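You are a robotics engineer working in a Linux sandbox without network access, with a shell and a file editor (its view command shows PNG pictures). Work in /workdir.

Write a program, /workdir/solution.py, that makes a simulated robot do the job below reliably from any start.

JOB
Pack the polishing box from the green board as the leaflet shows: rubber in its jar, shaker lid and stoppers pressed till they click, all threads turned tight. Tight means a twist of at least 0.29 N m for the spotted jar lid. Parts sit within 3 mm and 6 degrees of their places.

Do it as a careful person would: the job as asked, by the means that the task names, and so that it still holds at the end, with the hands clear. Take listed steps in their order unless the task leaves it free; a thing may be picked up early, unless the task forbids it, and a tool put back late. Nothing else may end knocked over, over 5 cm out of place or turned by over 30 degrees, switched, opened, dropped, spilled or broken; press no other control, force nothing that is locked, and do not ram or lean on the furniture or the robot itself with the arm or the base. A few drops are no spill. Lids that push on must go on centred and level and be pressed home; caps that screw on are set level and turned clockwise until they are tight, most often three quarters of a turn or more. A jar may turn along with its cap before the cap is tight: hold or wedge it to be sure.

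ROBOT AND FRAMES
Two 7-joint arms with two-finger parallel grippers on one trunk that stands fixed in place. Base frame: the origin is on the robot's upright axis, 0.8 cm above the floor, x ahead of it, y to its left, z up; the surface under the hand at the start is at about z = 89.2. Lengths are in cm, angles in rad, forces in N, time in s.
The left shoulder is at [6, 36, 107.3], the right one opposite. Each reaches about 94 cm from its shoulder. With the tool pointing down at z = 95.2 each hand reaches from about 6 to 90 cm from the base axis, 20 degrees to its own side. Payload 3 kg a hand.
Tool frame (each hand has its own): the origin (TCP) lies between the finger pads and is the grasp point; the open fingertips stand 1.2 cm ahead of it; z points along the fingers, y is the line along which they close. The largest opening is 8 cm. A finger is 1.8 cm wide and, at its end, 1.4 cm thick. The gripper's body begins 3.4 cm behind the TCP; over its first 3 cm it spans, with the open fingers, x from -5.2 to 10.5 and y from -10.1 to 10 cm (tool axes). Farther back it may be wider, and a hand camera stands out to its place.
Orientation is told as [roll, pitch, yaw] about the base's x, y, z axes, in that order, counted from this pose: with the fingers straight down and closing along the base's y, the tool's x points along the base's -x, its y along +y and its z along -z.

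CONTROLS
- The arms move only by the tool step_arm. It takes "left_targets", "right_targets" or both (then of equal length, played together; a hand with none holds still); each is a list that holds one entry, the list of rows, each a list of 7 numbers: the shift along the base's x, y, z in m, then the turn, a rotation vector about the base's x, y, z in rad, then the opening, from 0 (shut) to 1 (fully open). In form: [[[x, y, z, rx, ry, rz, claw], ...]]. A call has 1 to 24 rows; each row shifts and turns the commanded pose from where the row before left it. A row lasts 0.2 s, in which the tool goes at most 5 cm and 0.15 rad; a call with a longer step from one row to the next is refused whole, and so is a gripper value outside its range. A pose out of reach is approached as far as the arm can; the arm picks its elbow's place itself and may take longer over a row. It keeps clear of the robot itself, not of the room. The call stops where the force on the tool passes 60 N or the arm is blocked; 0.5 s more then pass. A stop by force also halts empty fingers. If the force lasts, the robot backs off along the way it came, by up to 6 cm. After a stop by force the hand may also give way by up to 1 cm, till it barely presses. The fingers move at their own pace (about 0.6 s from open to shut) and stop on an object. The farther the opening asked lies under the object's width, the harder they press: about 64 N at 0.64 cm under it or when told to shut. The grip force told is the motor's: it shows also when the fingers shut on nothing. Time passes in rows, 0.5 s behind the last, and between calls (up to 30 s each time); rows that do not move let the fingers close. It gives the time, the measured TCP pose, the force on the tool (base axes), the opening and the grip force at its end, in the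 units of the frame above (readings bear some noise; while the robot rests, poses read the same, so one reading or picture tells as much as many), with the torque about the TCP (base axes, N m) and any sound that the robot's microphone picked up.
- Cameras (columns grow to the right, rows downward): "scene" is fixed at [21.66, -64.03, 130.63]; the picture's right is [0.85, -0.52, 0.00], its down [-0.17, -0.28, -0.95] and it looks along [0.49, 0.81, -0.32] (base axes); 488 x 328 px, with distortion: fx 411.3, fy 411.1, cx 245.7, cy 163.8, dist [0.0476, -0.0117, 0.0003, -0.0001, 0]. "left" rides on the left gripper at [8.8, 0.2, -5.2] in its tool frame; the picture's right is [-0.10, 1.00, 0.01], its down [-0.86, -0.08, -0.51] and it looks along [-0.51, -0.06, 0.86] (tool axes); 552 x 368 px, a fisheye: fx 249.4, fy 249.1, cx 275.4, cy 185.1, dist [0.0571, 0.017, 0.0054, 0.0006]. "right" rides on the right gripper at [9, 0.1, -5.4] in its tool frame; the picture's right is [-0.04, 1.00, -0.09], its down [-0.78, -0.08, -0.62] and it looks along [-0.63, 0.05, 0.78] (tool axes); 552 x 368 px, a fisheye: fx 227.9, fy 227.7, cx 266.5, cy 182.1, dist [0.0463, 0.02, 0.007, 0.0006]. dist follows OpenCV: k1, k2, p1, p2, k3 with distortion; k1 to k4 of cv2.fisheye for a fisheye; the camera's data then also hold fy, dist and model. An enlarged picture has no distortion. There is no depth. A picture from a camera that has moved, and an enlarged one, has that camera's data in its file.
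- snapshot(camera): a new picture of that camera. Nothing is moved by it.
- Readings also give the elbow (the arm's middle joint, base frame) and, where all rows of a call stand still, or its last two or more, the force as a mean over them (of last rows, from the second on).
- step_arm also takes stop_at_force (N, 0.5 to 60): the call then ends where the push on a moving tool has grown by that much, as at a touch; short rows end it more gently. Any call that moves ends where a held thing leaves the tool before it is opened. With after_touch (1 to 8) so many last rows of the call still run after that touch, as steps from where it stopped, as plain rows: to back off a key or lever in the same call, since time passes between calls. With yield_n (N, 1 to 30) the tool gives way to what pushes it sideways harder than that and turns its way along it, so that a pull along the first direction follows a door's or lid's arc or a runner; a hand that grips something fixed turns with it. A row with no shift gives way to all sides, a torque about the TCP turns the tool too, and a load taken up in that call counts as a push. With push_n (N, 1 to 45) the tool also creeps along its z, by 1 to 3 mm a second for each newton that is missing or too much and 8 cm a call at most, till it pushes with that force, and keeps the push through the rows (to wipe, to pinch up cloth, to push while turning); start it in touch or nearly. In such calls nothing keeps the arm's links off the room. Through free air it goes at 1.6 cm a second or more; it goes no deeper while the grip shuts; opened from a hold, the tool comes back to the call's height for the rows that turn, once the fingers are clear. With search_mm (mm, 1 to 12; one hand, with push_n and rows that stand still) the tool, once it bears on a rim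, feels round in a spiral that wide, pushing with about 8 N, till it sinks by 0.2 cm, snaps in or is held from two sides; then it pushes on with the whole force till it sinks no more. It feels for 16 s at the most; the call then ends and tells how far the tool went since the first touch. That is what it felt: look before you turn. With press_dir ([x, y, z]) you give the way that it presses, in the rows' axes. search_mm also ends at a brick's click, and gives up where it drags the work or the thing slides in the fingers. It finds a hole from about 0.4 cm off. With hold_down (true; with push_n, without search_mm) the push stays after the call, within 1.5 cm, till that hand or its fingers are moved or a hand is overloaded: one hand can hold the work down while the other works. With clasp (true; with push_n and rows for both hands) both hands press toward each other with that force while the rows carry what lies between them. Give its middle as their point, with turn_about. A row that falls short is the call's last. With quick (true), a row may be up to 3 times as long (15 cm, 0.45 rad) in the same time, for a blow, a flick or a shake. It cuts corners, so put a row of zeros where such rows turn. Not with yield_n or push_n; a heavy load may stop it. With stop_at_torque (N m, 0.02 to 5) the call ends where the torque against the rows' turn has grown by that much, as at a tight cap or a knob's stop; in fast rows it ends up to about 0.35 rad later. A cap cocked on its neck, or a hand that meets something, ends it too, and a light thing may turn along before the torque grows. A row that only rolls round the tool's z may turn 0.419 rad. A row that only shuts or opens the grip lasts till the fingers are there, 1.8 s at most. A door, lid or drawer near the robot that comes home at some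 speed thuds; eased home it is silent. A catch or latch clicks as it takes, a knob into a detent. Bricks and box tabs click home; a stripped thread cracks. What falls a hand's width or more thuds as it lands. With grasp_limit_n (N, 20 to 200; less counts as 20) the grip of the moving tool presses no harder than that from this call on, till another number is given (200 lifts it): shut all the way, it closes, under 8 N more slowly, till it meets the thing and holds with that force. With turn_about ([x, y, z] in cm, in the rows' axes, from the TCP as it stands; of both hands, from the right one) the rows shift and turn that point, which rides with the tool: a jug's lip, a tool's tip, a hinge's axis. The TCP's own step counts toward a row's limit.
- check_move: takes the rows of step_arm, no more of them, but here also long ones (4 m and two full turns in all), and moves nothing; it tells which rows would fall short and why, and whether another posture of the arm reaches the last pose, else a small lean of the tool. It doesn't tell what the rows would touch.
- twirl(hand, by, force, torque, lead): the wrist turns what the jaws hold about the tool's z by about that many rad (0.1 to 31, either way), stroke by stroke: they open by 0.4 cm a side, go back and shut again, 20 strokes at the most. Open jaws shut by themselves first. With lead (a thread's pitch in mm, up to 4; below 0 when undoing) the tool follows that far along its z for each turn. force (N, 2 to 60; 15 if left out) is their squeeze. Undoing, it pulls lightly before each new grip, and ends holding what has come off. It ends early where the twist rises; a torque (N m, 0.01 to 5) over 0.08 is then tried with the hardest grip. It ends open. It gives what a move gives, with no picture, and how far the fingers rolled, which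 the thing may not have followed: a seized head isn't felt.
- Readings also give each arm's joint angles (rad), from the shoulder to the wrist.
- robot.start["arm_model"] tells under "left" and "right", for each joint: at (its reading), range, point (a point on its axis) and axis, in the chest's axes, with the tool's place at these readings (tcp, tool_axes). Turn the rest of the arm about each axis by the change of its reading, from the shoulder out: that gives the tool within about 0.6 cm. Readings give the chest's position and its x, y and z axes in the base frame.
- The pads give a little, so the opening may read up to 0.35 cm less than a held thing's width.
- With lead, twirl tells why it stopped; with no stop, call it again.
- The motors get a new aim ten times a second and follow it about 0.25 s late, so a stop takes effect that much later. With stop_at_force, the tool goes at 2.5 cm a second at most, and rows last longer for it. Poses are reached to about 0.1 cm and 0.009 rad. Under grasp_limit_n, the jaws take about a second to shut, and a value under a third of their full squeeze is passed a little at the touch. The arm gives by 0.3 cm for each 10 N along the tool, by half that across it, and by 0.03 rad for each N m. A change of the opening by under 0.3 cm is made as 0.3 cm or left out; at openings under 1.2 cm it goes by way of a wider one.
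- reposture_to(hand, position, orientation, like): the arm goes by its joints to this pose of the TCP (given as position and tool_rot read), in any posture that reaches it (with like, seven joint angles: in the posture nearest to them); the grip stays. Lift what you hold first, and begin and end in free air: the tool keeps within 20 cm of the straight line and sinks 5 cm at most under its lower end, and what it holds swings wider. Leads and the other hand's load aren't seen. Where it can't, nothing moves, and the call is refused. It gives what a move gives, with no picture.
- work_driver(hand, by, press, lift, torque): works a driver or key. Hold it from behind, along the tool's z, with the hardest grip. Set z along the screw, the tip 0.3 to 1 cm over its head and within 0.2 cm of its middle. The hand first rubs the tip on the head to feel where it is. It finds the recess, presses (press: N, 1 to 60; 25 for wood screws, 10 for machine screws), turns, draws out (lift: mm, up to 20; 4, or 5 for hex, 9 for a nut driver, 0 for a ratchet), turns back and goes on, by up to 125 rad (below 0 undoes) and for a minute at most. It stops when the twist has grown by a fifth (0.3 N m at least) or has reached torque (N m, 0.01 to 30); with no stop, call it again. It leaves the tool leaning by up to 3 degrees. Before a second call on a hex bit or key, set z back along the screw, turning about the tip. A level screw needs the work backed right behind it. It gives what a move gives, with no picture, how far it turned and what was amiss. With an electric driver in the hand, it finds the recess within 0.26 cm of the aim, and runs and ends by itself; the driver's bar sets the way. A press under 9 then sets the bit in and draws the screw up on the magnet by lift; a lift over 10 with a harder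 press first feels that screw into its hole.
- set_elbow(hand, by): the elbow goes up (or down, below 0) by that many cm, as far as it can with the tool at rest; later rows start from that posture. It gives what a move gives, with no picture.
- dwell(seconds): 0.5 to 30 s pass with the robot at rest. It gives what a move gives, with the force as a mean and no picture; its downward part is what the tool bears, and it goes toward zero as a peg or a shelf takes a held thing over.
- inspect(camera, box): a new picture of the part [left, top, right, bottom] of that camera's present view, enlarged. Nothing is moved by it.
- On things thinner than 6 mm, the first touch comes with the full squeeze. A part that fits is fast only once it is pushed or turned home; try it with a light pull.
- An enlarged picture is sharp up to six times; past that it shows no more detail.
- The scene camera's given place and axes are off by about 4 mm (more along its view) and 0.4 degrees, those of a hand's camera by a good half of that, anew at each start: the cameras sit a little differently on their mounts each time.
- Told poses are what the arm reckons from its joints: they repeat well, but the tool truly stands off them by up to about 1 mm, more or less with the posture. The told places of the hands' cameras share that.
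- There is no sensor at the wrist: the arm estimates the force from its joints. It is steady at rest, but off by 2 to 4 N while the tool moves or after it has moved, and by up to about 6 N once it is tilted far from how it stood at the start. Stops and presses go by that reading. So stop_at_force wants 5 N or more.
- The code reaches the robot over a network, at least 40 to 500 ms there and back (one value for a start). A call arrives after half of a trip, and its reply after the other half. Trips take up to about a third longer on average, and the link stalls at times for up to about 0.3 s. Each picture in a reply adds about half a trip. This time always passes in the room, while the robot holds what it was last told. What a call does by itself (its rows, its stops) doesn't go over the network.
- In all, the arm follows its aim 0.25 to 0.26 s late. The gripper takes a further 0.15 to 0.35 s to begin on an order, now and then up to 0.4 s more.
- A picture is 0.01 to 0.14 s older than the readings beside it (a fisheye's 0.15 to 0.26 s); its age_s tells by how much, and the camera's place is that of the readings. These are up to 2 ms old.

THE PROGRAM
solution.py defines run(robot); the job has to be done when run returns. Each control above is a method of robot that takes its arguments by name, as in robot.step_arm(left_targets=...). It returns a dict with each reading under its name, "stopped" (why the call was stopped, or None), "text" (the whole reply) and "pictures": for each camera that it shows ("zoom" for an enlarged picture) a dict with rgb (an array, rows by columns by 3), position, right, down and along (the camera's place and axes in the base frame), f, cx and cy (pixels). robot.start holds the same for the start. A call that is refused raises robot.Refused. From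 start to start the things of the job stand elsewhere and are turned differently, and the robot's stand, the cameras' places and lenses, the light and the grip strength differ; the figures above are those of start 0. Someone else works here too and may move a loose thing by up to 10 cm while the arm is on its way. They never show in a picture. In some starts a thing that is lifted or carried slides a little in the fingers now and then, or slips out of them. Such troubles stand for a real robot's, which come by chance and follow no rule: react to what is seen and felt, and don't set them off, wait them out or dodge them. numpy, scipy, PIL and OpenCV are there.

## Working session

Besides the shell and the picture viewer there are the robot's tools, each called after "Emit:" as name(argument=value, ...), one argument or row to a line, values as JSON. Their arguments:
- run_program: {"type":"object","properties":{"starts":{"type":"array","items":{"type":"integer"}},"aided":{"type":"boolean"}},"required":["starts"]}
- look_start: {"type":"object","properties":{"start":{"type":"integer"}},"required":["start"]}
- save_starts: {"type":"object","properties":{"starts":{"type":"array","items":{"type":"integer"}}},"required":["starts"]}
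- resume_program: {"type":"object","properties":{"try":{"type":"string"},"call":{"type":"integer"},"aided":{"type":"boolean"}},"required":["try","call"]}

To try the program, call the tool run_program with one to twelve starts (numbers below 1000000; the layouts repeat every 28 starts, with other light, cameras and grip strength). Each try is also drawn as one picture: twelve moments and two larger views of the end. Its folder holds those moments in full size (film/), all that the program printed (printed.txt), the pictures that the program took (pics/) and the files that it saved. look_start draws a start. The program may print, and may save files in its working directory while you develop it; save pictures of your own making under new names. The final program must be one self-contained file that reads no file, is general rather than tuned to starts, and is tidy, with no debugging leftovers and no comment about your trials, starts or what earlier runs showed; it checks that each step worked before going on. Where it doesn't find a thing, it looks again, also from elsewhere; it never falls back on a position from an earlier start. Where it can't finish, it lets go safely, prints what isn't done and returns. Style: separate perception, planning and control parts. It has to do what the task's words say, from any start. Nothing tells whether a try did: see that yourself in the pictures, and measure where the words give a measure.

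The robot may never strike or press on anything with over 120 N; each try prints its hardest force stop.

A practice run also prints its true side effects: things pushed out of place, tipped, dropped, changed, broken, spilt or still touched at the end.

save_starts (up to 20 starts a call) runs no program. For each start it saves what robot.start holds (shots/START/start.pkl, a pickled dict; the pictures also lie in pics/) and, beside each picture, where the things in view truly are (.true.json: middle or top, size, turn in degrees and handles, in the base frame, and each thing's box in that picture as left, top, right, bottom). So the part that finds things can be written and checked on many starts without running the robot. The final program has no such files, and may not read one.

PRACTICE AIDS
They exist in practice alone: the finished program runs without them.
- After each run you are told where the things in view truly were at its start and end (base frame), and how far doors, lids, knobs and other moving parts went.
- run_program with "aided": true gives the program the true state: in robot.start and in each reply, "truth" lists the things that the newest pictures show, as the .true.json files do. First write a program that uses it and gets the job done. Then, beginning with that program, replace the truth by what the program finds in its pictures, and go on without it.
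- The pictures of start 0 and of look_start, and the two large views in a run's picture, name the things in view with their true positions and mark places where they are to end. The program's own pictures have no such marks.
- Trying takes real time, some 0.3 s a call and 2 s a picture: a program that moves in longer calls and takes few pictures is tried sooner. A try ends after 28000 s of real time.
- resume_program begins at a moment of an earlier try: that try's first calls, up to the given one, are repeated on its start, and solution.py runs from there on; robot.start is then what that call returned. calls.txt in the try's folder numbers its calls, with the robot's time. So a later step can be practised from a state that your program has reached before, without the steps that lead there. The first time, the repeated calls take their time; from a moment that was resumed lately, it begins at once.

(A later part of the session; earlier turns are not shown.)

Emit:
run_program(
  starts=[15,16,1,24,25,23],
  aided=true,
)

```text
start 15: the program ran to its end; ended at 621 s after 312 calls; force stops 1, the hardest at 65 N; side effects: none; picture: runs/023_start15/film.png
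truly, at the start (base frame, cm): stone polish bottle middle [75.5, -6.1, 95.9], turned 136.0 degrees; stone spirit bottle middle [74.6, -13.3, 95.9], turned 16.0 degrees; stone oil bottle middle [70.1, -3.3, 95.9], turned -142.0 degrees; small rubber jar middle [90.2, 33.9, 94.4], turned 12.0 degrees; small polishing rubber middle [77.6, 42.5, 93.7], turned -58.0 degrees; pumice shaker middle [71.2, 32.7, 93.2], turned -123.0 degrees; short polish brush middle [72.7, 41.0, 97.3], turned -58.0 degrees; shellac stick middle [66.1, -4.8, 91.6], turned 134.0 degrees; small cork block middle [66.8, -18.4, 91.1], turned 12.0 degrees; cork stopper middle [57.0, -12.5, 90.9], turned 78.0 degrees; cork stopper middle [58.8, 6.4, 92.1], turned 67.0 degrees; cork stopper middle [54.5, -1.0, 90.9], turned -177.0 degrees; spotted jar lid middle [82.5, 35.1, 91.7], turned -86.0 degrees; shaker lid middle [98.7, 38.6, 90.3], turned -6.0 degrees; fitted polishing box middle [74.1, 14.1, 93.5], turned -106.0 degrees
truly, at the end (base frame, cm): stone polish bottle middle [75.6, -6.1, 95.9], turned 136.0 degrees; stone spirit bottle middle [74.7, -13.3, 95.9], turned 16.0 degrees; stone oil bottle middle [70.1, -3.3, 95.9], turned -142.0 degrees; small rubber jar middle [73.4, 22.8, 96.6], turned 53.0 degrees; small polishing rubber middle [73.6, 22.6, 96.3], turned -104.0 degrees; pumice shaker middle [71.2, 32.7, 93.2], turned -123.0 degrees; short polish brush middle [72.7, 41.0, 97.3], turned -58.0 degrees; shellac stick middle [66.1, -4.8, 91.6], turned 114.0 degrees; small cork block middle [66.8, -18.4, 91.1], turned 12.0 degrees; cork stopper middle [57.0, -12.5, 90.9], turned 78.0 degrees; cork stopper middle [58.9, 6.3, 92.1], turned 67.0 degrees; cork stopper middle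 [54.5, -1.0, 90.9], turned -177.0 degrees; spotted jar lid middle [73.4, 22.8, 99.6], turned -143.0 degrees; shaker lid middle [98.7, 38.6, 90.3], turned -6.0 degrees
Stopped: the spotted jar lid was not found.
Not done: spotted jar lid, shaker, shaker lid, shellac stick

start 16: the program ran to its end; ended at 322 s after 157 calls; force stops 0; side effects: none; picture: runs/023_start16/film.png
truly, at the start (base frame, cm): stone polish bottle middle [58.1, -37.0, 97.0], turned -39.0 degrees; stone spirit bottle middle [52.5, -45.5, 97.0], turned -152.0 degrees; stone oil bottle middle [49.9, -41.4, 97.0], turned 37.0 degrees; small rubber jar middle [76.6, -9.1, 95.5], turned 63.0 degrees; small polishing rubber middle [71.1, 13.0, 93.6], turned 19.0 degrees; pumice shaker middle [68.2, 2.3, 94.3], turned -122.0 degrees; short polish brush middle [66.7, 7.1, 98.4], turned 30.0 degrees; shellac stick middle [50.2, -32.9, 92.7], turned 95.0 degrees; small cork block middle [40.4, -39.4, 94.3], turned 147.0 degrees; cork stopper middle [38.8, -30.0, 92.0], turned 91.0 degrees; cork stopper middle [44.5, -32.0, 93.6], turned 82.0 degrees; cork stopper middle [41.5, -21.6, 92.0], turned -78.0 degrees; spotted jar lid middle [90.5, -1.3, 91.6], turned 101.0 degrees; shaker lid middle [76.1, 3.4, 92.6], turned -128.0 degrees; fitted polishing box middle [61.8, -19.4, 94.6], turned -120.0 degrees; polish dish middle [84.2, 23.0, 92.6], turned -125.0 degrees
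truly, at the end (base frame, cm): stone polish bottle middle [58.1, -37.0, 97.0], turned -39.0 degrees; stone spirit bottle middle [52.5, -45.5, 97.0], turned -152.0 degrees; stone oil bottle middle [49.9, -41.4, 97.0], turned 37.0 degrees; small rubber jar middle [62.1, -11.2, 97.7], turned 63.0 degrees; small polishing rubber middle [62.3, -11.2, 97.4], turned -138.0 degrees; pumice shaker middle [68.2, 2.3, 94.3], turned -122.0 degrees; short polish brush middle [66.7, 7.1, 98.4], turned 30.0 degrees; shellac stick middle [50.2, -32.9, 92.7], turned 0.0 degrees; small cork block middle [40.4, -39.4, 94.3], turned 147.0 degrees; cork stopper middle [38.8, -30.0, 92.0], turned 91.0 degrees; cork stopper middle [44.5, -32.0, 93.6], turned 82.0 degrees; cork stopper middle [41.5, -21.6, 92.0], turned -78.0 degrees; spotted jar lid middle [90.5, -1.3, 91.6], turned 101.0 degrees; shaker lid middle [76.1, 3.4, 92.6], turned -128.0 degrees
Stopped: no way was found to fetch the spotted jar lid.
Not done: spotted jar lid, shaker, shaker lid, shellac stick

start 1: the program ran to its end; ended at 420 s after 229 calls; force stops 0; side effects: none; picture: runs/023_start1/film.png
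truly, at the start (base frame, cm): stone polish bottle middle [54.2, -23.7, 95.1], turned -66.0 degrees; stone spirit bottle middle [62.1, -23.9, 95.1], turned -31.0 degrees; stone oil bottle middle [59.6, -19.3, 95.1], turned -46.0 degrees; small rubber jar middle [76.5, 12.2, 93.6], turned -164.0 degrees; small polishing rubber middle [72.3, 33.1, 91.8], turned -25.0 degrees; pumice shaker middle [66.9, 16.4, 92.4], turned 35.0 degrees; short polish brush middle [65.6, 26.1, 96.5], turned -139.0 degrees; shellac stick middle [51.5, -14.6, 90.9], turned 103.0 degrees; small cork block middle [43.1, -3.9, 90.3], turned 96.0 degrees; cork stopper middle [42.0, -21.6, 91.3], turned 85.0 degrees; cork stopper middle [43.7, -30.1, 90.1], turned 109.0 degrees; cork stopper middle [57.3, -34.7, 90.1], turned 176.0 degrees; spotted jar lid middle [80.9, 24.8, 90.5], turned -180.0 degrees; shaker lid middle [88.0, 17.6, 89.6], turned 28.0 degrees; fitted polishing box middle [63.4, -0.8, 92.7], turned -114.0 degrees; baize work board middle [63.6, -0.8, 90.9], turned -114.0 degrees
truly, at the end (base frame, cm): stone polish bottle middle [54.2, -23.7, 95.1], turned -66.0 degrees; stone spirit bottle middle [62.1, -24.0, 95.1], turned -31.0 degrees; stone oil bottle middle [59.6, -19.3, 95.1], turned -46.0 degrees; small rubber jar middle [62.7, 7.4, 95.8], turned 84.0 degrees; small polishing rubber middle [63.0, 7.1, 95.6], turned -102.0 degrees; pumice shaker middle [59.7, 1.2, 95.0], turned -178.0 degrees; short polish brush middle [65.6, 26.1, 96.5], turned -139.0 degrees; shellac stick middle [51.5, -14.6, 90.9], turned 64.0 degrees; small cork block middle [43.1, -3.9, 90.3], turned 96.0 degrees; cork stopper middle [42.0, -21.6, 91.3], turned 85.0 degrees; cork stopper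 middle [43.7, -30.1, 90.1], turned 109.0 degrees; cork stopper middle [57.3, -34.7, 90.1], turned 176.0 degrees; spotted jar lid middle [62.7, 7.4, 98.9], turned -92.0 degrees; shaker lid middle [59.7, 1.2, 97.1], turned 84.0 degrees; fitted polishing box middle [63.4, -0.8, 92.7], turned -114.0 degrees; baize work board middle [63.6, -0.9, 90.9], turned -114.0 degrees
ef _picture(h,*a): v=_p(h,*a); _pic(v,h); return v
                                    ~~~~^^^^^
  File "solution.py", line 2565, in _pic
    c=G.carry; event('view',hand=h.name,tool=pp(v.tool),opening=v.opening,scale=v.scale,stack=list(G.stack),part=c and c.scene.parts.index(c.part),held=c and pp(c.held),step=c and c.move.seat.step and sum(STEPS,[]).index(c.move.seat.step))
                                                                                                                                                                 ^^^^^^
AttributeError: 'Drag' object has no attribute 'held'

start 24: the program ran to its end; ended at 867 s after 485 calls; force stops 0; side effects: none; picture: runs/023_start24/film.png
truly, at the start (base frame, cm): stone polish bottle middle [73.5, -19.9, 95.7], turned -145.0 degrees; stone spirit bottle middle [74.5, -24.5, 95.7], turned 34.0 degrees; stone oil bottle middle [66.3, -15.5, 95.7], turned -144.0 degrees; small rubber jar middle [77.1, 18.5, 94.2], turned 139.0 degrees; small polishing rubber middle [81.5, 30.5, 92.3], turned -164.0 degrees; pumice shaker middle [66.3, 21.1, 93.0], turned -101.0 degrees; short polish brush middle [61.4, 27.8, 97.1], turned -115.0 degrees; shellac stick middle [60.8, -14.6, 91.4], turned 151.0 degrees; small cork block middle [62.5, -26.4, 93.0], turned -38.0 degrees; cork stopper middle [59.6, -21.9, 91.9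], turned -81.0 degrees; cork stopper middle [48.2, -16.0, 90.7], turned -73.0 degrees; cork stopper middle [47.0, -26.0, 90.7], turned 136.0 degrees; spotted jar lid middle [70.1, 35.5, 90.3], turned -94.0 degrees; shaker lid middle [67.8, 27.2, 91.3], turned 138.0 degrees; checked polishing rubber middle [79.4, 38.7, 91.8]; fitted polishing box middle [65.9, 1.2, 93.3], turned -100.0 degrees
truly, at the end (base frame, cm): stone polish bottle middle [71.5, 8.2, 96.9], turned 125.0 degrees; stone spirit bottle middle [70.4, 1.0, 96.9], turned 155.0 degrees; stone oil bottle middle [69.3, -5.6, 96.9], turned -104.0 degrees; small rubber jar middle [63.3, 9.0, 96.4], turned 20.0 degrees; small polishing rubber middle [63.3, 9.2, 96.1], turned 64.0 degrees; pumice shaker middle [61.9, 2.3, 95.6], turned -39.0 degrees; short polish brush middle [69.0, -9.6, 98.2], turned -64.0 degrees; shellac stick middle [64.6, -8.8, 95.4], turned -10.0 degrees; small cork block middle [60.3, -5.2, 95.4], turned 80.0 degrees; cork stopper middle [69.3, -5.6, 101.9], turned -70.0 degrees; cork stopper middle [70.4, 1.0, 101.9], turned 168.0 degrees; cork stopper middle [71.5, 8.2, 101.9], turned -154.0 degrees; spotted jar lid middle [63.3, 9.0, 99.4], turned -168.0 degrees; shaker lid middle [61.9, 2.3, 97.6], turned 110.0 degrees
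The box is packed.

start 25: the program ran to its end; ended at 1079 s after 580 calls; force stops 0; side effects: none; picture: runs/023_start25/film.png
truly, at the start (base frame, cm): stone polish bottle middle [61.5, -25.9, 95.2], turned -17.0 degrees; stone spirit bottle middle [56.1, -4.8, 95.2], turned 175.0 degrees; stone oil bottle middle [49.8, -16.1, 94.0], turned -77.0 degrees; small rubber jar middle [83.4, 14.3, 93.7], turned 107.0 degrees; small polishing rubber middle [78.4, 34.4, 91.8], turned 102.0 degrees; pumice shaker middle [69.4, 19.4, 92.5], turned -93.0 degrees; short polish brush middle [68.9, 26.1, 96.5], turned 79.0 degrees; shellac stick middle [62.6, -17.3, 91.0], turned 6.0 degrees; small cork block middle [53.6, -26.2, 92.0], turned -76.0 degrees; cork stopper middle [70.8, -31.0, 90.2], turned -21.0 degrees; cork stopper middle [71.4, -15.8, 91.4], turned 107.0 degrees; cork stopper middle [76.5, -27.7, 90.2], turned -110.0 degrees; spotted jar lid middle [78.6, 24.4, 91.0], turned -88.0 degrees; shaker lid middle [90.4, 22.1, 90.9], turned -94.0 degrees; fitted polishing box middle [70.6, 1.1, 92.8], turned -108.0 degrees; baize work board middle [70.8, 1.1, 91.0], turned -108.0 degrees
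truly, at the end (base frame, cm): stone polish bottle middle [77.2, 7.1, 96.4], turned 129.0 degrees; stone spirit bottle middle [75.0, 0.2, 96.4], turned -64.0 degrees; stone oil bottle middle [72.9, -6.2, 96.4], turned -77.0 degrees; small rubber jar middle [69.2, 9.2, 95.9], turned -138.0 degrees; small polishing rubber middle [69.2, 9.2, 95.6], turned -43.0 degrees; pumice shaker middle [66.6, 2.7, 95.1], turned -140.0 degrees; short polish brush middle [72.2, -10.1, 97.7], turned -70.0 degrees; shellac stick middle [67.8, -8.7, 94.9], turned 72.0 degrees; small cork block middle [64.1, -4.5, 94.9], turned -108.0 degrees; cork stopper middle [75.0, 0.2, 101.4], turned 80.0 degrees; cork stopper middle [77.2, 7.1, 101.4], turned 40.0 degrees; cork stopper middle [72.9, -6.2, 101.4], turned -38.0 degrees; spotted jar lid middle [69.2, 9.2, 99.0], turned 177.0 degrees; shaker lid middle [66.6, 2.7, 97.1], turned -3.0 degrees
The box is packed.

start 23: the program ran to its end; ended at 1205 s after 576 calls; force stops 0; side effects: none; picture: runs/023_start23/film.png
truly, at the start (base frame, cm): stone polish bottle middle [67.1, -20.2, 96.9], turned -47.0 degrees; stone spirit bottle middle [68.5, -25.0, 96.9], turned -85.0 degrees; stone oil bottle middle [59.0, -13.9, 96.9], turned 52.0 degrees; small rubber jar middle [73.2, 17.6, 95.4], turned 143.0 degrees; small polishing rubber middle [84.7, 26.2, 93.5], turned -98.0 degrees; pumice shaker middle [67.0, 21.9, 94.2], turned -119.0 degrees; short polish brush middle [59.6, 28.0, 98.3], turned -5.0 degrees; shellac stick middle [54.1, -13.6, 92.6], turned 146.0 degrees; small cork block middle [48.0, -29.7, 92.1], turned 131.0 degrees; cork stopper middle [46.5, -8.1, 93.1], turned 79.0 degrees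; cork stopper middle [42.7, -23.7, 93.1], turned 9.0 degrees; cork stopper middle [63.8, -30.5, 91.9], turned 99.0 degrees; spotted jar lid middle [77.5, 28.9, 92.2], turned -171.0 degrees; shaker lid middle [65.2, 38.5, 91.3], turned -42.0 degrees; leaflet middle [86.8, -5.2, 104.0], turned -104.0 degrees; fitted polishing box middle [61.9, 1.2, 94.5], turned -104.0 degrees
truly, at the end (base frame, cm): stone polish bottle middle [67.8, 7.5, 98.1], turned -52.0 degrees; stone spirit bottle middle [66.2, 0.5, 98.1], turned -27.0 degrees; stone oil bottle middle [64.5, -6.2, 98.1], turned 92.0 degrees; small rubber jar middle [59.7, 9.0, 97.6], turned 55.0 degrees; small polishing rubber middle [59.5, 9.1, 97.3], turned 44.0 degrees; pumice shaker middle [57.8, 2.3, 96.8], turned 160.0 degrees; short polish brush middle [64.0, -10.0, 99.4], turned -125.0 degrees; shellac stick middle [59.7, -9.1, 96.6], turned 166.0 degrees; small cork block middle [55.7, -4.9, 96.6], turned -104.0 degrees; cork stopper middle [67.8, 7.5, 103.1], turned -44.0 degrees; cork stopper middle [64.5, -6.2, 103.1], turned 26.0 degrees; cork stopper middle [66.2, 0.5, 103.1], turned 155.0 degrees; spotted jar lid middle [59.7, 9.0, 100.6], turned -69.0 degrees; shaker lid middle [57.8, 2.3, 98.8], turned -46.0 degrees
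The box is packed.
```

```bash
cd /workdir && ./py tools/sm.py 023; cat tools/lg.py; grep -n "leant\|stopped" runs/023*/log.txt | cut -c1-330 | grep -v "stop_at_force" | head
```

```text
== 023_start1
. | . | . | . | . | 224 stick r[-3,3] rest CRASH !ef _picture(h,*a): v=_p(h,*a); _pic(v,h); return v | END 229 420.2 cpu 51.998333141
== 023_start15
 doubt polish bottle; doubt rubber; doubt stopper;. | . | 122 lid l[0,0] !spotted jar lid is not on its place. !Stopped: spotted jar lid was not found. !Not done: spotted jar lid, shaker, shaker lid, shellac | END 312 620.6 cpu 91.216126759
== 023_start16
 doubt shaker; doubt stopper;. | 131 rubber l[7,8] !Stopped: no way was found to fetch spotted jar lid. !Not done: spotted jar lid, shaker, shaker lid, shellac | END 157 322.4 cpu 64.410986063
== 023_start23
 doubt polish bottle;. | . | 105 lid l[6,22]s | . | . | 239 polish r[7,8] rest | 269 spirit r[7,8] rest | 300 stick r[52,-38] !shellac stick has shifted. | . | 325 block r[8,8,-23,68] rest | 352 block r[-22,68]s | . | . | 428 oil l[0,0] SLIP !left arm stopped on its way. | . | . | . | . | 555 brush l[7,7] !The box is packed. | END 576 1204.8 cpu 93.25988299
== 023_start24
 doubt polish bottle;. | . | . | . | 208 lid l[15,15]s | 238 stick l[7,8,45,-45] rest | . | 290 block r[7,8]s | . | . | . | . | . | . | 457 brush l[-7,-8] !The box is packed. | END 485 867.0 cpu 76.967318509
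== 023_start25
 doubt spirit bottle; doubt polish bottle; doubt cork block; doubt shellac stick; doubt rubber; doubt stopper; doubt stopper;. | . | . | . | . | 311 polish r[8,8] rest | 342 stick r[-23,68]s | 370 block r[8,15]s | . | . | . | 465 stopper r[-23,-23]s | . | . | 555 brush l[22,23] !The box is packed. | END 580 1078.6 cpu 120.7694414
"""lg.py RUN a b : compact log between calls a and b"""
import sys,re,glob
d=glob.glob(f'/workdir/runs/{sys.argv[1]}')[0]; a,b=int(sys.argv[2]),int(sys.argv[3]); n=0; full=len(sys.argv)>4
for l in open(d+'/log.txt'):
    m=re.match(r' *(\d+) ',l)
    if m: n=int(m[1])
    if a<=n<=b:
        l=l.strip()
        for p,q in ((r"stopped in row (\d+) \(\w+ hand\): the force on the tool changed by as much as was asked","TOUCH@\\1"),(r"; the commanded pose now lies on the row's line, as far along as the tool got",""),(r"\{'stop_at_force': 6.0\}","sf"),(r"stopped in row \d+ \(\w+ hand\): ",""),(r"\.0\b",""),(", ",","),("'",""),(r"the \w+ tool went since the first touch","went"),("true tilt","tt"),(r" \d+s "," "),(r"; the commanded pose[^|]*","")): l=re.sub(p,q,l)
        if not full:
            if re.match(r'\d+ inspect$',l) or re.match(r'\d+ [lr]2 .* w [\d.]+$',l): continue
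            l=re.sub(r' Mz \S+','',l)
        print(l[:250])
runs/023_start15/log.txt:210:   178 361s l5 [71.0, 19.83, 97.84] [0.03, -0.02, 0.8] F [-4.0, -2.0, -3.0] Mz 0.03 w 0.14 {'push_n': 45.0} stopped in row 5 (left hand): the force on the tool passed its limit at 65 N (the readings are from after the stop); the commanded pose is now the measured one jar@[73.6, 22.6, 96.7] y54.0 t4 r
runs/023_start23/log.txt:476:   368 774s r4 [55.32, -4.76, 98.73] [0.01, 1.01, 2.91] F [3.0, -2.0, 0.0] Mz -0.07 w 6.49 {'push_n': 12, 'search_mm': 3} the right tool went since the first touch: [-0.02, -0.28, -2.06]|stopped in row 4 (right hand): it sank and bears again, or is held from two sides; the commanded pose is now the m
runs/023_start23/log.txt:580:  441 922s l12 [59.11, -13.93, 104.89] [0.0, -0.01, -1.57] F [0.0, 1.0, 0.0] Mz -0.14 w 0.0  stopped in row 4 (left hand): the held thing left the tool; the commanded pose is now the measured one oil bottle@[59.2, -13.9, 96.9] y56.0 t0
runs/023_start23/log.txt:581:  ! run the left arm stopped on its way
runs/023_start23/log.txt:582: PRINT Looking again: the left arm stopped on its way.
runs/023_start24/log.txt:398:   310 562s r4 [60.23, -5.17, 97.74] [-0.01, 0.12, 1.4] F [0.0, 1.0, 0.0] Mz -0.21 w 2.5 {'push_n': 12, 'search_mm': 3} the right tool went since the first touch: [-0.08, -0.21, 0.04]|stopped in row 4 (right hand): it sank and bears again, or is held from two sides; the commanded pose is now the meas
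runs/023_start25/log.txt:433:   361 677s r4 [67.44, -9.75, 97.97] [-0.01, 1.19, -1.9] F [-2.0, -2.0, -2.0] Mz -0.29 w 1.17 {'push_n': 12, 'search_mm': 3} the right tool went since the first touch: [-0.07, -0.05, -0.06]|stopped in row 4 (right hand): it sank and bears again, or is held from two sides; the commanded pose is now th
runs/023_start25/log.txt:470:   386 725s r4 [64.16, -4.34, 97.12] [-0.01, 0.25, 1.25] F [1.0, 0.0, 0.0] Mz 0.02 w 2.52 {'push_n': 12, 'search_mm': 3} the right tool went since the first touch: [-0.16, -0.16, 0.0]|stopped in row 4 (right hand): it sank and bears again, or is held from two sides; the commanded pose is now the meas
runs/023_start25/log.txt:615:   481 897s r4 [77.15, 7.21, 103.01] [0.0, -0.4, 0.55] F [0.0, -1.0, 0.0] Mz 0.2 w 1.92 {'push_n': 12, 'search_mm': 3} the right tool went since the first touch: [-0.02, 0.04, -0.08]|heard: snap|stopped in row 4 (right hand): it sank and bears again, or is held from two sides; the commanded pose is n
```

```bash
cd /workdir && ./py tools/lg.py 023_start15 136 200 full
```

```text
136 l18 [72.46,21.97,100.88] [0,0,-1.15] F [0,0,-1] Mz 0.06 w 5.53 sf TOUCH@13 spotted jar lid@[72.5,22,99.9] y179 t0
< lower True left -0.02
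137 l2 [72.45,21.97,100.88] [0.01,0,-1.15] F [2,0,-1] Mz 0.03 w 7.53
138 l3 [72.44,21.95,102.91] [0.01,0,-1.15] F [0,-1,-2] Mz -0.13 w 7.53
139 l2 [72.41,21.94,106.57] [0.01,0,-1.15] F [1,0,-1] Mz -0.17 w 7.53
< run spotted jar lid: [72.45,22.04,99.99] tilt 0 err [-0.05,0.04,0.09] tt 0
140 inspect
< shows_down True [1.25,0.97]
< confirm spotted jar lid: [72.45,22.04,99.99] tilt 0 err [-0.05,0.04,0.09] tt 0
> advance =========== [spotted jar lid] call 140 t 289 cpu 47
> screw spotted jar lid: [72.45,22.04,99.99] tilt 0 err [-0.05,0.04,0.09] tt 0
142 l24 [72.48,21.91,106.51] [0.01,0,1.12] F [0,2,-1] Mz -0.01 w 7.53
143 l7 [72.45,21.93,102.54] [0.01,0,1.5] F [1,2,-3] Mz 0.1 w 7.53
144 l2 [72.42,22.01,102.55] [0,0,1.51] F [1,0,-2] Mz 0.08 w 7.53
145 l7 [72.49,22.03,100.95] [0,0,1.51] F [2,-2,-1] Mz 0.09 w 7.53 sf
146 l3 [72.5,22.03,100.96] [0,0,1.51] F [2,-2,-1] Mz 0.1 w 5.51 {grasp_limit_n: 200}
147 l5 [72.54,22.03,100.92] [0,0,1.01] F [-4,1,18] Mz 0.11 w 5.51 {push_n: 20}
148 l5 [72.56,22.01,100.88] [0,-0.01,0.52] F [-3,0,18] Mz 0.04 w 5.51 {push_n: 20}
149 l5 [72.58,22,100.84] [-0.01,-0.01,0.01] F [-2,-2,21] Mz 0.03 w 5.51 {push_n: 20}
150 l5 [72.6,21.93,100.84] [0,-0.01,-0.49] F [-1,-1,20] Mz 0.13 w 5.51 {push_n: 20}
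151 l5 [72.58,21.93,100.81] [0,-0.01,-0.99] F [-2,1,18] Mz 0.12 w 5.51 {push_n: 20}
152 l5 [72.55,21.91,100.76] [0,-0.01,-1.48] F [-4,1,19] Mz 0.08 w 5.51 {push_n: 20}  spotted jar lid@[72.5,22,99.7] y7 t0
153 l5 [72.53,21.92,100.73] [0,0,-1.99] F [-3,-1,20] Mz 0.04 w 5.51 {push_n: 20}
154 l5 [72.51,21.93,100.7] [0,0.01,-2.49] F [-4,3,19] Mz 0.01 w 5.51 {push_n: 20}
155 l5 [72.53,22.03,100.66] [0,0.01,-2.98] F [-4,1,20] Mz 0.29 w 5.51 {push_n: 20}  spotted jar lid@[72.6,22.1,99.6] y-78 t0
156 l5 [72.56,21.99,100.65] [0,0.01,2.81] F [-6,1,18] Mz 0.14 w 5.51 {push_n: 20}
157 l2 [72.55,21.99,100.64] [0,0.02,2.8] F [-3,2,28] Mz 0.05 w 5.51 {push_n: 30}
158 l2 [72.54,21.99,100.64] [0,0.02,2.8] F [0,0,28] Mz 0.03 w 5.51 {push_n: 30}
159 l4 [72.37,22.05,100.66] [-0.01,0.01,2.8] F [3,0,8] Mz 0.01 w 5.51 {push_n: 6}  rubber@[72.7,21.9,96.3] y-73 t0 spotted jar lid@[72.4,22.1,99.6] y-107 t0
160 l2 [72.37,22.07,100.66] [-0.01,0.01,2.8] F [1,1,-3] Mz -0.05 w 7.31
161 l3 [72.22,22.19,102.05] [0,0,2.8] F [1,-2,-1] Mz -0.17 w 7.31
163 l24 [72.22,22.19,106.48] [-0.01,0,-1.39] F [0,0,-1] Mz 0.01 w 7.31
164 l24 [72.21,22.19,106.49] [0,0,1.01] F [1,2,-1] Mz -0.06 w 7.31
165 l8 [72.21,22.15,102.56] [0,0,1.5] F [0,0,0] Mz -0.06 w 7.31
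166 l2 [72.44,22.03,102.54] [0,-0.01,1.51] F [0,0,-1] Mz -0.1 w 7.31
167 l7 [72.46,22.04,100.87] [0,-0.01,1.51] F [0,-1,0] Mz 0.06 w 7.31 sf
168 l3 [72.47,22.04,100.88] [0,-0.01,1.51] F [0,0,0] Mz 0.06 w 5.51 {grasp_limit_n: 200}
169 l4 [72.52,22.02,100.72] [-0.02,0,1.51] F [-8,2,34] Mz 0.05 w 5.53 {push_n: 45}
170 l2 [72.49,21.99,100.67] [-0.02,0,1.51] F [-4,8,42] Mz -0.01 w 5.53 {push_n: 45}
171 l2 [72.41,21.82,100.69] [-0.02,-0.01,1.51] F [0,13,45] Mz -0.13 w 5.53 {push_n: 45}  rubber@[72.8,21.8,96.4] y-73 t1 spotted jar lid@[72.4,21.9,99.7] y-107 t1
172 l2 [72.4,21.64,100.47] [-0.05,-0.01,1.53] F [5,17,41] Mz 0.2 w 5.54 {push_n: 45}
173 l2 [72.4,21.59,100.44] [-0.06,-0.01,1.53] F [5,22,45] Mz 0.21 w 5.54 {push_n: 45}  jar@[72.4,21.8,96.6] y86 t1
174 l2 [72.38,21.54,100.48] [-0.06,-0.01,1.53] F [11,22,43] Mz 0.19 w 5.54 {push_n: 45}  rubber@[72.7,21.6,96.4] y-74 t1 spotted jar lid@[72.4,21.7,99.7] y-108 t1
175 l2 [72.39,21.5,100.48] [-0.06,-0.01,1.53] F [7,24,45] Mz 0.18 w 5.54 {push_n: 45}
176 l5 [71.8,20.1,98.34] [-0.01,-0.01,1.26] F [0,2,21] Mz 0.11 w 5.06 {push_n: 45}  rubber@[72.5,21.7,96.3] y-81 t0 spotted jar lid@[72.4,21.9,99.6] y-122 t0
177 l5 [71.58,20.12,98.08] [-0.01,-0.02,1.03] F [-15,2,44] Mz 0.66 w 5.08 {push_n: 45}  jar@[72.6,21.9,96.6] y64 t0 rubber@[72.7,21.7,96.3] y-92 t0 spotted jar lid@[72.6,21.9,99.6] y-132 t0
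178 l5 [71,19.83,97.84] [0.03,-0.02,0.8] F [-4,-2,-3] Mz 0.03 w 0.14 {push_n: 45} the force on the tool passed its limit at 65 N (the readings are from after the stop)
179 l2 [70.97,19.95,96.92] [0.03,-0.02,0.8] F [-1,-1,4] Mz 0.03 w 0 {push_n: 30}  jar@[73.6,22.6,96.6] y51 t0 rubber@[73.9,22.5,96.3] y-106 t0 spotted jar lid@[73.6,22.6,99.6] y-145 t0
180 l4 [70.98,19.93,96.91] [0.02,-0.02,0.8] F [-2,1,6] Mz 0.06 w 0 {push_n: 6}
181 l2 [70.99,19.89,96.94] [0.02,-0.02,0.8] F [1,-2,-1] Mz 0.03 w 1.76   jar@[73.4,22.8,96.6] y53 t0 rubber@[73.6,22.6,96.3] y-104 t0 spotted jar lid@[73.4,22.8,99.6] y-143 t0 fitted polishing box@[74.6,14.7,93.5] y-109 t0
182 l3 [71.01,19.97,98.62] [0.03,-0.01,0.8] F [-1,1,-2] Mz -0.06 w 1.79
< tighten 0.16 rel 164
184 l15 [72.39,22.07,102.22] [0,0.01,1.51] F [2,0,-1] Mz -0.03 w 7.38
185 l2 [72.48,22.09,102.53] [0.01,0,1.51] F [1,1,-2] Mz -0.16 w 7.38
186 l7 [72.49,22,101.52] [0,0,1.51] F [0,1,0] Mz -0.01 w 7.38 sf TOUCH@5
187 l2 [72.49,22.01,101.53] [0,0,1.51] F [0,1,0] Mz 0 w 7.38
! tighten the spotted jar lid is not on its place
! screw the spotted jar lid is not on its place
PRINT Looking again: the spotted jar lid is not on its place.
189 l24 [65.88,17.39,118.81] [0.09,-0.2,-0.43] F [0,0,-2] Mz 0.01 w 0
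190 l6 [64.99,16.8,119.52] [0.16,-0.2,-0.71] F [0,0,0] Mz 0.06 w 0
191 inspect
192 inspect
< follow_box [74.59,14.64,91.01] true [74.6,14.7,93.5] board [74.26,13.92,91.01] true [74.3,14,91.7]
> locate spotted jar lid: [73.32,22.68,99.99] tilt 0 err [-0.08,-0.12,0.39] tt 0
194 l17 [69.34,15.23,115.45] [0.01,0.49,-2.09] F [0,3,-1] Mz 0.08 w 0
195 inspect
197 l9 [68.41,25.28,116.29] [0.25,0.04,-1.74] F [2,1,-2] Mz -0.06 w 0
198 inspect
200 l17 [67.86,18.83,116.06] [0.25,-0.05,-0.35] F [-1,-1,-1] Mz 0.06 w 0
```

```bash
cd /workdir && grep -H "< tighten" runs/0{19,20,21,22,23}*/log.txt | sed 's/log.txt: *< tighten//; s/runs.//' | awk '{a[$1]=a[$1]" "$2"("$4")"} END{for(k in a) print k,a[k]}' | sort; cat exp/rel.py; ./py exp/rel.py 023; ls exp runs | tr '\n' ' '; grep -n "JAR\b\|JAR_LID\|jar" src/25_kit.py | head -30
```

```text
019_start0/  [0.41,(0.25,) [0.21,(0.3,) [0.29,(0.32,) [0.26,(0.3,) [0.22,(0.45,) [0.15,(0.24,) [0.37,(0.25,) [0.38,(0.31,)
019_start1/  [0.16,(0.39,) [0.38,(0.32,)
019_start3/  [0.22,(0.4,) [0.36,(0.45,)
019_start5/  [0.66,(0.5,) [0.39,(0.35,)
019_start6/  [0.36,(0.39,) [0.24,(0.2,)
020_start2/  0.36(1.0) 0.60(0.0)
020_start20/  0.43(272.0) 0.40(273.0)
020_start23/  0.20(269.0) 0.69(269.0)
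020_start24/  0.60(128.0) 0.36(127.0)
020_start25/  0.44(315.0) 0.59(315.0)
020_start27/  0.29(133.0) 0.33(133.0)
020_start4/  0.34(154.0) 0.39(149.0)
022_start0/  0.22(243.0) 0.30(243.0) 0.43(244.0) 0.35(243.0)
022_start22/  0.62(162.0) 0.65(163.0)
022_start3/  0.39(64.0) 0.48(64.0)
022_start6/  0.40(87.0) 0.43(86.0)
022_start7/  0.35(275.0) 0.57(276.0)
022_start8/  0.33(248.0) 0.44(248.0)
023_start1/  0.49(184.0) 0.53(184.0)
023_start15/  0.16(164.0)
023_start23/  0.33(236.0) 0.72(237.0)
023_start24/  0.54(171.0) 0.55(172.0)
023_start25/  0.45(315.0) 0.46(315.0)
from ev import *
for d in runs(*sys.argv[1:]):
    E=[e for e in events(d) if e['kind'] in('advance','end') and 'jar' in e['truth']]
    R=[(e['truth']['spotted jar lid']['yaw']-e['truth']['jar']['yaw']) for e in E if norm(np.subtract(e['truth']['spotted jar lid']['centre'],e['truth']['jar']['centre'])[:2])<.5]
    if R: print(d,[(R[0]-r)%360 for r in (R[1],R[-1])])
023_start1 [270.0, 270.0]
023_start15 [270.0, 270.0]
023_start23 [252.0, 253.0]
023_start24 [269.0, 269.0]
023_start25 [270.0, 270.0]
exp: base.py cal0.pkl clut.py col.pkl col.py dbg.py det.py e1.py elb.py fa.py fa2.py h1.py inh.py inh2.py inh3.py inh4.py log.py m1.py m2.py m3.py m4.py pdbg.py planx.py rel.py rub.py rub2.py screwx.py survey.py sw.py t1.py tk.py why.py why2.py why3.py why4.py  runs: 003_start0 004_start0 006_start0 007_start0 008_start24 009_start24 010_start24 011_start24 012_start12 012_start4 013_start1 013_start10 013_start14 013_start16 013_start18 013_start2 013_start21 013_start26 013_start28 013_start3 013_start7 013_start9 014_start11 014_start13 014_start15 014_start17 014_start19 014_start5 014_start6 014_start8 015_start15 016_start15 017_start0 017_start1 017_start2 018_start0 018_start1 018_start3 018_start4 018_start5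 018_start6 019_start0 019_start1 019_start3 019_start4 019_start5 019_start6 020_start2 020_start20 020_start22 020_start23 020_start24 020_start25 020_start27 020_start4 021_start23 022_start0 022_start22 022_start3 022_start6 022_start7 022_start8 023_start1 023_start15 023_start16 023_start23 023_start24 023_start25 42:    "jar": Level((-7.2, -3.8), (5.96,), 2.2),
144:JAR = Kind("jar", Lathe([(0, 0), (2.9, 0, ""), (2.9, 3.6, ""), (2.5, 5.0, ""), (2.8, 5.35, ""), (2.5, 5.5, ""),
154:JAR_LID = lid("spotted jar lid", 2.8, 1.4, "red", "red", "spotted", (1.1, 1.3, 1.5), 0.6)
202:    [Step(JAR)],
203:    [Step(RUBBER, JAR, 0.33, 6.5, 3.4)],
204:    [Step(JAR_LID, JAR, 6.08, 0.72, finish="screw")],grep: runs/021*/log.txt: No such file or directory
```

```bash
cd /workdir && cat src/25_kit.py src/28_scene.py
```

```text
# The box and the board. Places are given in the box's frame: the origin lies under its
# middle on the board, x runs along the row of bottles toward the brush, y from the front
# to that row. The board's frame is the box's as it stands at first.

BOARD_HEIGHT = 91.0
TABLE, DECK, CRUISE = -1.2, 4.6, 13.0
BOX_SIZE = (24.2, 16.6, 5.0)
BAIZE_SIZE = (56.4, 24.4)
LEAFLET = Easel(42.0, 15.1, 26.5, 19.3)


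@dataclass(eq=False)
class Level:
    """A level circle (one size) or rectangle (two sizes) at some height, sunk below rim if a hole."""
    centre: tuple
    size: tuple
    height: float
    rim: float = DECK

    def covers(self, places):
        if len(self.size) == 1:
            return norm(places - self.centre) < self.size[0] / 2
        return (abs(places - self.centre) < np.divide(self.size, 2)).all(-1)

    def edge(self, height, spacing):
        return loop_points(np.array([*self.centre, height]), self.size, spacing)


BOARD, BAIZE = Level((0.0, 0.2), (58.0, 26.0), 0.0, TABLE), Level((0.0, 0.2), BAIZE_SIZE, 0.0, 0.0)
RACKS = [Level((19.5, -8.8), (12.0, 3.2), 1.4, 0.0), Level((-25.5, -8.8), (3.6, 3.6), 2.6, 0.0)]
WALLS, INSET = Level((0.0, 0.0), BOX_SIZE[:2], BOX_SIZE[2], 0.0), Level((0.0, 0.0), (22.6, 15.0), DECK, BOX_SIZE[2])
TERRACES = [BOARD, BAIZE, *RACKS, WALLS, INSET]
RACK_HOLES = [Level((x, -8.8), (1.2,), 0.4, 1.4) for x in (15.5, 19.5, 23.5)] + [Level((-25.5, -8.8), (1.05,), 0.1, 2.6)]
POCKETS = {
    "polish bottle": Level((-7.8, 4.4), (4.76,), 1.2),
    "spirit bottle": Level((-0.5, 4.4), (4.16,), 1.2),
    "oil bottle": Level((6.2, 4.4), (3.56,), 1.2),
    "brush": Level((10.2, 4.8), (1.0,), 1.25),
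    "shellac stick": Level((10.2, 0.4), (1.44, 1.44), 1.6),
    "jar": Level((-7.2, -3.8), (5.96,), 2.2),
    "shaker": Level((-0.3, -4.2), (3.66,), 2.6),
    "cork block": Level((7.2, -4.4), (6.76, 2.76), 2.4),
}
HOLES = [*RACK_HOLES, *POCKETS.values()]
OF_BOX = {WALLS, INSET, *POCKETS.values()}


# The loose parts. A part's own z points up when it is packed. Paints are ranges of hue
# (degrees), saturation and brightness.

LINE = True
PAINTS = {
    "amber": ((17, 38), (0.56, 1.0), (140, 255)),
    "black": ((0, 360), (0.0, 0.15), (15, 95)),
    "blue": ((205, 245), (0.45, 1.0), (50, 255)),
    "brass": ((20, 45), (0.5, 1.0), (35, 150)),
    "bristle": ((5, 38), (0.22, 0.48), (30, 85)),
    "brown": ((5, 26), (0.48, 0.8), (55, 185)),
    "cloth": ((-20, 40), (0.1, 0.5), (10, 56)),
    "cork": ((22, 40), (0.34, 0.55), (85, 240)),
    "cream": ((10, 80), (0.04, 0.3), (140, 255)),
    "frill": ((-10, 28), (0.22, 0.6), (70, 220)),
    "handle": ((5, 26), (0.6, 1.0), (55, 220)),
    "red": ((-32, 6), (0.45, 1.0), (70, 255)),
    "spotted": ((-32, 6), (0.35, 1.0), (70, 255)),
    "tin": ((0, 360), (0.0, 0.15), (62, 255)),
    "yellow": ((28, 56), (0.5, 1.0), (55, 255)),
}


@dataclass
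class Grasp:
    """The tool's pose in a part's frame, the width between the pads and how poor the hold is."""
    tool: Pose
    width: float
    cost: float


@dataclass
class Band:
    """A stretch of even width that the pads can close on, along y, with z as its length.

    span, and the heights that the pads' middle may take, count from the part's foot. The pads
    may also stand aside by the offsets; flat is the half width of a level face.
    """
    width: float
    span: tuple
    heights: tuple
    offsets: tuple = (0.0,)
    flat: float = 0.0
    cost: float = 0.0
    frame: Pose = None


class Kind:
    """One sort of part: its solid, what shows of it, how it can lie and how it can be held."""

    def __init__(self, name, shape, bands, tilts=(0, 90), look=None, clarity=0.65, squeeze=45, soft=False):
        self.name, self.shape, self.bands, self.look, self.clarity = name, shape, bands, look or shape, clarity
        self.squeeze, self.soft = squeeze, soft
        self.rests = [turn(np.radians(tilt) * X) for tilt in tilts]

    @property
    def safe_rests(self):
        """The ways in which the part may be put down: lying, or upright if it is not slender."""
        stands = self.shape.height < 6 * self.shape.radius
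        return [rest for rest in self.rests if abs(rest[2, 2]) < 0.1 or (stands and rest[2, 2] > 0.9)]

    @cached_property
    def grasps(self):
        grasps, skin = [], self.shape.skin[::5]
        for band in self.bands:
            frame = band.frame or Pose(-self.shape.height / 2 * Z)
            face = grid(steps(-band.flat, band.flat, 0.1), [0], steps(*band.span, 0.05))
            boxes = np.array(HAND_BOXES + finger_boxes(band.width + 0.2)) + 0.07 * np.array([[-1], [1]])
            for height, offset, pitch in itertools.product(band.heights, band.offsets, np.radians(np.arange(-180, 180, 7.5))):
                axes = turn(pitch * Y) @ DOWN
                tool = Pose(height * Z + np.copysign(offset, pitch) * X - PAD_MIDDLE * axes[:, 2], axes)
                touched = face[(abs(tool.local(face) - PAD_MIDDLE * Z) < PAD_HALF).all(1)]
                contact = min(norm(np.ptp(touched, axis=0)), 1.7) if len(touched) else 0
                points = (frame * tool).local(skin)[:, None]
                if contact > 0.5 and not ((points > boxes[:, 0]) & (points < boxes[:, 1])).all(-1).any():
                    grasps.append(Grasp(frame * tool, band.width, band.cost + 0.8 / contact + 0.4 * offset))
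        return grasps


def bottle(name, r, paint):
    return Kind(name, Lathe([(0, 0), (r - 0.17, 0, paint), (r, 0.17, paint), (r, 2.4, paint), (r, 6.0, ""),
                             (r, 6.4, paint), (0.95, 8.0, paint), (0.95, 8.5, paint), (1.03, 8.6, paint),
                             (1.03, 9.8, paint), (0.58, 9.8, paint, LINE), (0.58, 8.2, ""), (0, 8.2, "")]),
                [Band(2.06, (8.6, 9.8), (9.2, 9.45)), Band(2 * r, (0.2, 6.4), (3.5, 5.6, 6.2), cost=0.2),
                 Band(2 * r, (0.2, 6.4), (1.2,), cost=1.0)])


def lid(name, r, height, paint, side, top, heights, clarity):
    return Kind(name, Lathe([(0, 0), (r - 0.2, 0, paint, LINE), (r, 0, paint), (r, height - 0.1, side),
                             (r - 0.05, height, paint, LINE), (0, height, top)]),
                [Band(2 * r, (0, height), (*heights, *(height - h for h in heights)), (0.0, 0.45))],
                tilts=(0, 180, 90), clarity=clarity)


JAR = Kind("jar", Lathe([(0, 0), (2.9, 0, ""), (2.9, 3.6, ""), (2.5, 5.0, ""), (2.8, 5.35, ""), (2.5, 5.5, ""),
                         (2.5, 6.8, ""), (0, 6.8, "")]),
           [Band(5.0, (5.6, 6.8), (6.6, 6.9)), Band(5.8, (0.2, 3.6), (2.8,), cost=0.5)],
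           look=Lathe([(2.5, 5.3), (2.82, 5.3, "red"), (2.82, 5.4, "red"), (2.5, 5.5, "red"), (2.5, 5.25, "red"),
                       (2.6, 5.25, "")], height=6.8))
RUBBER = Kind("rubber", Lathe([(0, 0), (1.5, 0, ""), (1.65, 1.0, ""), (1.38, 2.8, ""), (1.38, 5.4, ""), (0, 5.4, "")]),
              [Band(2.76, (3.0, 5.4), (4.5, 4.8))],
              look=Lathe([(0, 0), (1.45, 0, "cloth"), (1.62, 0.3, "cloth"), (1.65, 1.2, "cloth"), (1.45, 2.4, "cloth"),
                          (1.0, 3.9, "cloth"), (1.55, 4.8, "frill"), (1.55, 5.1, "frill"), (0, 4.9, "frill")], height=5.4),
              clarity=0.37, squeeze=25, soft=True)
JAR_LID = lid("spotted jar lid", 2.8, 1.4, "red", "red", "spotted", (1.1, 1.3, 1.5), 0.6)
SHAKER = Kind("shaker", Lathe([(0, 0), (1.75, 0, "tin"), (1.75, 0.3, ""), (1.75, 3.4, "yellow"), (1.75, 3.7, "tin"),
                               (1.57, 3.7, "tin"), (1.57, 4.3, "tin"), (1.5, 4.4, "tin"), (0, 4.4, "tin")]),
              [Band(3.5, (0, 3.7), (3.4, 3.75))], squeeze=32)
SHAKER_LID = lid("shaker lid", 1.85, 1.1, "tin", "", "tin", (1.05, 1.25, 1.42), 0.7)
STICK = Kind("shellac stick", Brick((1.3, 1.3, 6.0), 0.05, "amber"),
             [Band(1.3, (0, 6), (5.0, 5.5, 5.9), (0.0, 0.45, 0.8), 0.65), Band(1.3, (0, 6), (3.5, 4.8, 6.0), (0.95,), 0.65),
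              Band(6.0, (-0.65, 0.65), (0.45, 0.95), flat=0.65, frame=Pose(R=turn(np.pi / 2 * X)))], tilts=(90, 0))
BLOCK = Kind("cork block", Brick((6.6, 2.6, 4.4), 0.2, "cork"),
             [Band(2.6, (0.2, 4.2), (3.5, 3.8, 4.1), (0.0, 2.0), 3.1),
              Band(6.6, (0.2, 4.2), (3.8, 4.15), (0.0, 0.3), 1.1, 0.4, Pose(-2.2 * Z, turn(np.pi / 2 * Z))),
              Band(4.4, (-1.1, 1.1), (0.3,), (0.0, 2.0), 3.1, 0.4, Pose(R=turn(np.pi / 2 * X)))])
BLOCK.rests.append(turn(np.pi / 2 * Y))
POLISH = bottle("polish bottle", 2.3, "brown")
SPIRIT = bottle("spirit bottle", 2.0, "blue")
OIL = bottle("oil bottle", 1.7, "cream")
STOPPER = Kind("stopper", Lathe([(0, 0), (0.43, 0, "cork"), (0.55, 0.15, "cork"), (0.55, 1.0, "cork", LINE),
                                 (1.05, 1.0, "black", LINE), (1.05, 2.08, "black"), (0.98, 2.2, "black", LINE),
                                 (0, 2.2, "black")]),
               [Band(2.1, (1.0, 2.15), (0.75, 1.1, 1.6, 2.05, 2.3), (0.0, 0.4))], tilts=(0, 180, 90, 60), clarity=0.6)
BRUSH = Kind("brush", Lathe([(0, 0), (0.42, 0, "handle"), (0.45, 3.8, "handle"), (0.65, 5.5, "handle"),
                             (0.65, 8.3, "handle"), (0.68, 8.35, ""), (0.68, 9.5, "brass"), (0.9, 10.7, "bristle"),
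                             (0.3, 12.4, "bristle"), (0, 12.4, "bristle")]),
             [Band(1.33, (5.5, 9.5), (6.6, 7.6, 8.4, 8.85), (0.0, 0.4, 0.8))])


@dataclass(eq=False)
class Step:
    """One step of the leaflet: a part goes into a pocket, or onto the part that stands there.

    foot is the height of the part's foot above the pocket's floor, depth how far it slides
    in, and short how far above its place it may be let go.
    """
    kind: Kind
    host: Kind = None
    foot: float = 0.0
    depth: float = None
    short: float = 0.0
    finish: str = None

    def __post_init__(self):
        self.pocket = POCKETS[(self.host or self.kind).name]
        self.depth = self.depth or DECK - self.pocket.height
        self.name = self.kind.name + (f" of the {self.host.name}" if self.kind is STOPPER else "")
        self.place = Pose([*self.pocket.centre, self.pocket.height + self.foot + self.kind.shape.height / 2])


STEPS = [
    [Step(JAR)],
    [Step(RUBBER, JAR, 0.33, 6.5, 3.4)],
    [Step(JAR_LID, JAR, 6.08, 0.72, finish="screw")],
    [Step(SHAKER)],
    [Step(SHAKER_LID, SHAKER, 3.85, 0.55, 0.15, "press")],
    [Step(STICK)],
    [Step(BLOCK)],
    [Step(kind) for kind in (POLISH, SPIRIT, OIL)],
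    [Step(STOPPER, kind, 9.0, 0.8, 0.25, "press") for kind in (POLISH, SPIRIT, OIL)],
    [Step(BRUSH)],
]


@dataclass(eq=False)
class Part:
    """A part, how often it was carried, and the tool poses at which that went wrong."""
    kind: Kind
    pose: Pose = None
    packed: bool = False
    carries: int = 0
    mishaps: tuple = ()


class Scene:
    """What is known of the table: the poses of board and box, the parts, and points on other things."""

    def __init__(self):
        self.board = self.box = Pose([60, 0, BOARD_HEIGHT], turn(-np.pi / 2 * Z))
        self.parts = [Part(kind) for kind in (SPIRIT, OIL, POLISH, JAR_LID, BLOCK, STICK, SHAKER, JAR, SHAKER_LID, BRUSH,
                                              RUBBER, STOPPER, STOPPER, STOPPER)]
        self.leaflet = None
        self.clutter = np.zeros((0, 3))

    def place_box(self, box):
        """Sets box and board and, till it is seen, keeps room for the leaflet behind them."""
        self.board = self.box = box
        self.leaflet = box * Pose([0, BAIZE_SIZE[1] / 2 + LEAFLET.half[1] + 4, TABLE + LEAFLET.half[2]])

    def place_part(self, part, pose):
        """Notes where a part was found; what was taken for clutter there is that part."""
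        part.pose = pose
        self.clutter = self.clutter[KDTree(pose.apply(part.kind.shape.skin)).query(self.clutter)[0] > 1.2]

    def shift(self, board, box):
        """Moves the board with the parts that lie on it, and the box with those that are in it."""
        for part in self.others():
            if self.covers(WALLS, part.pose.p):
                part.pose = box * self.box.inverse() * part.pose
            elif self.covers(BOARD, part.pose.p):
                part.pose = board * self.board.inverse() * part.pose
        self.board, self.box = board, box

    def is_seated(self, step, pose):
        """Whether a part at this pose sits where the step puts it; the rubber may lie anyhow in its jar."""
        place = self.box * step.place
        shift = abs(place.local(pose.p))
        if step.kind.soft:
            return norm(shift) < 2
        tilt = angle_between(step.kind.shape.aligned(pose.R, place.R)[:, 2], Z)
        return norm(shift[:2]) < 0.45 and shift[2] < 0.4 and tilt < 0.12

    def others(self, *left_out):
        return [part for part in self.parts if part.pose is not None and part not in left_out]

    def solids(self, *left_out):
        """The shapes and poses of the leaflet and the parts."""
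        parts = [(part.kind.shape, part.pose) for part in self.others(*left_out)]
        return parts + [(LEAFLET, self.leaflet)] * (self.leaflet is not None)

    def frame(self, area):
        return self.box if area in OF_BOX else self.board

    def covers(self, area, points):
        return area.covers(self.frame(area).local(points)[..., :2])

    def ground(self, points):
        """The height of the table, board or box under each point."""
        places = [frame.local(points)[..., :2] for frame in (self.board, self.box)]
        heights = np.full(places[0].shape[:-1], TABLE)
        for area in TERRACES + HOLES:
            heights[area.covers(places[area in OF_BOX])] = area.height
        return self.board.p[2] + heights

    def hides(self, points, eye, *left_out):
        """Which points the board's fittings, the leaflet or an opaque part hide from the eye."""
        hidden = np.zeros(len(points), bool)
        for area in (BOARD, *RACKS, WALLS):
            frame, centre, half = self.frame(area), np.array(area.centre), np.divide(area.size, 2)
            hidden |= crosses_box(frame.local(points), frame.local(eye), [*(centre - half), TABLE], [*(centre + half), area.height - 0.5])
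        for shape, pose in self.solids(*left_out):
            if shape is not JAR.shape:
                hidden |= shape.hides(pose.local(points), pose.local(eye))
        return hidden
```

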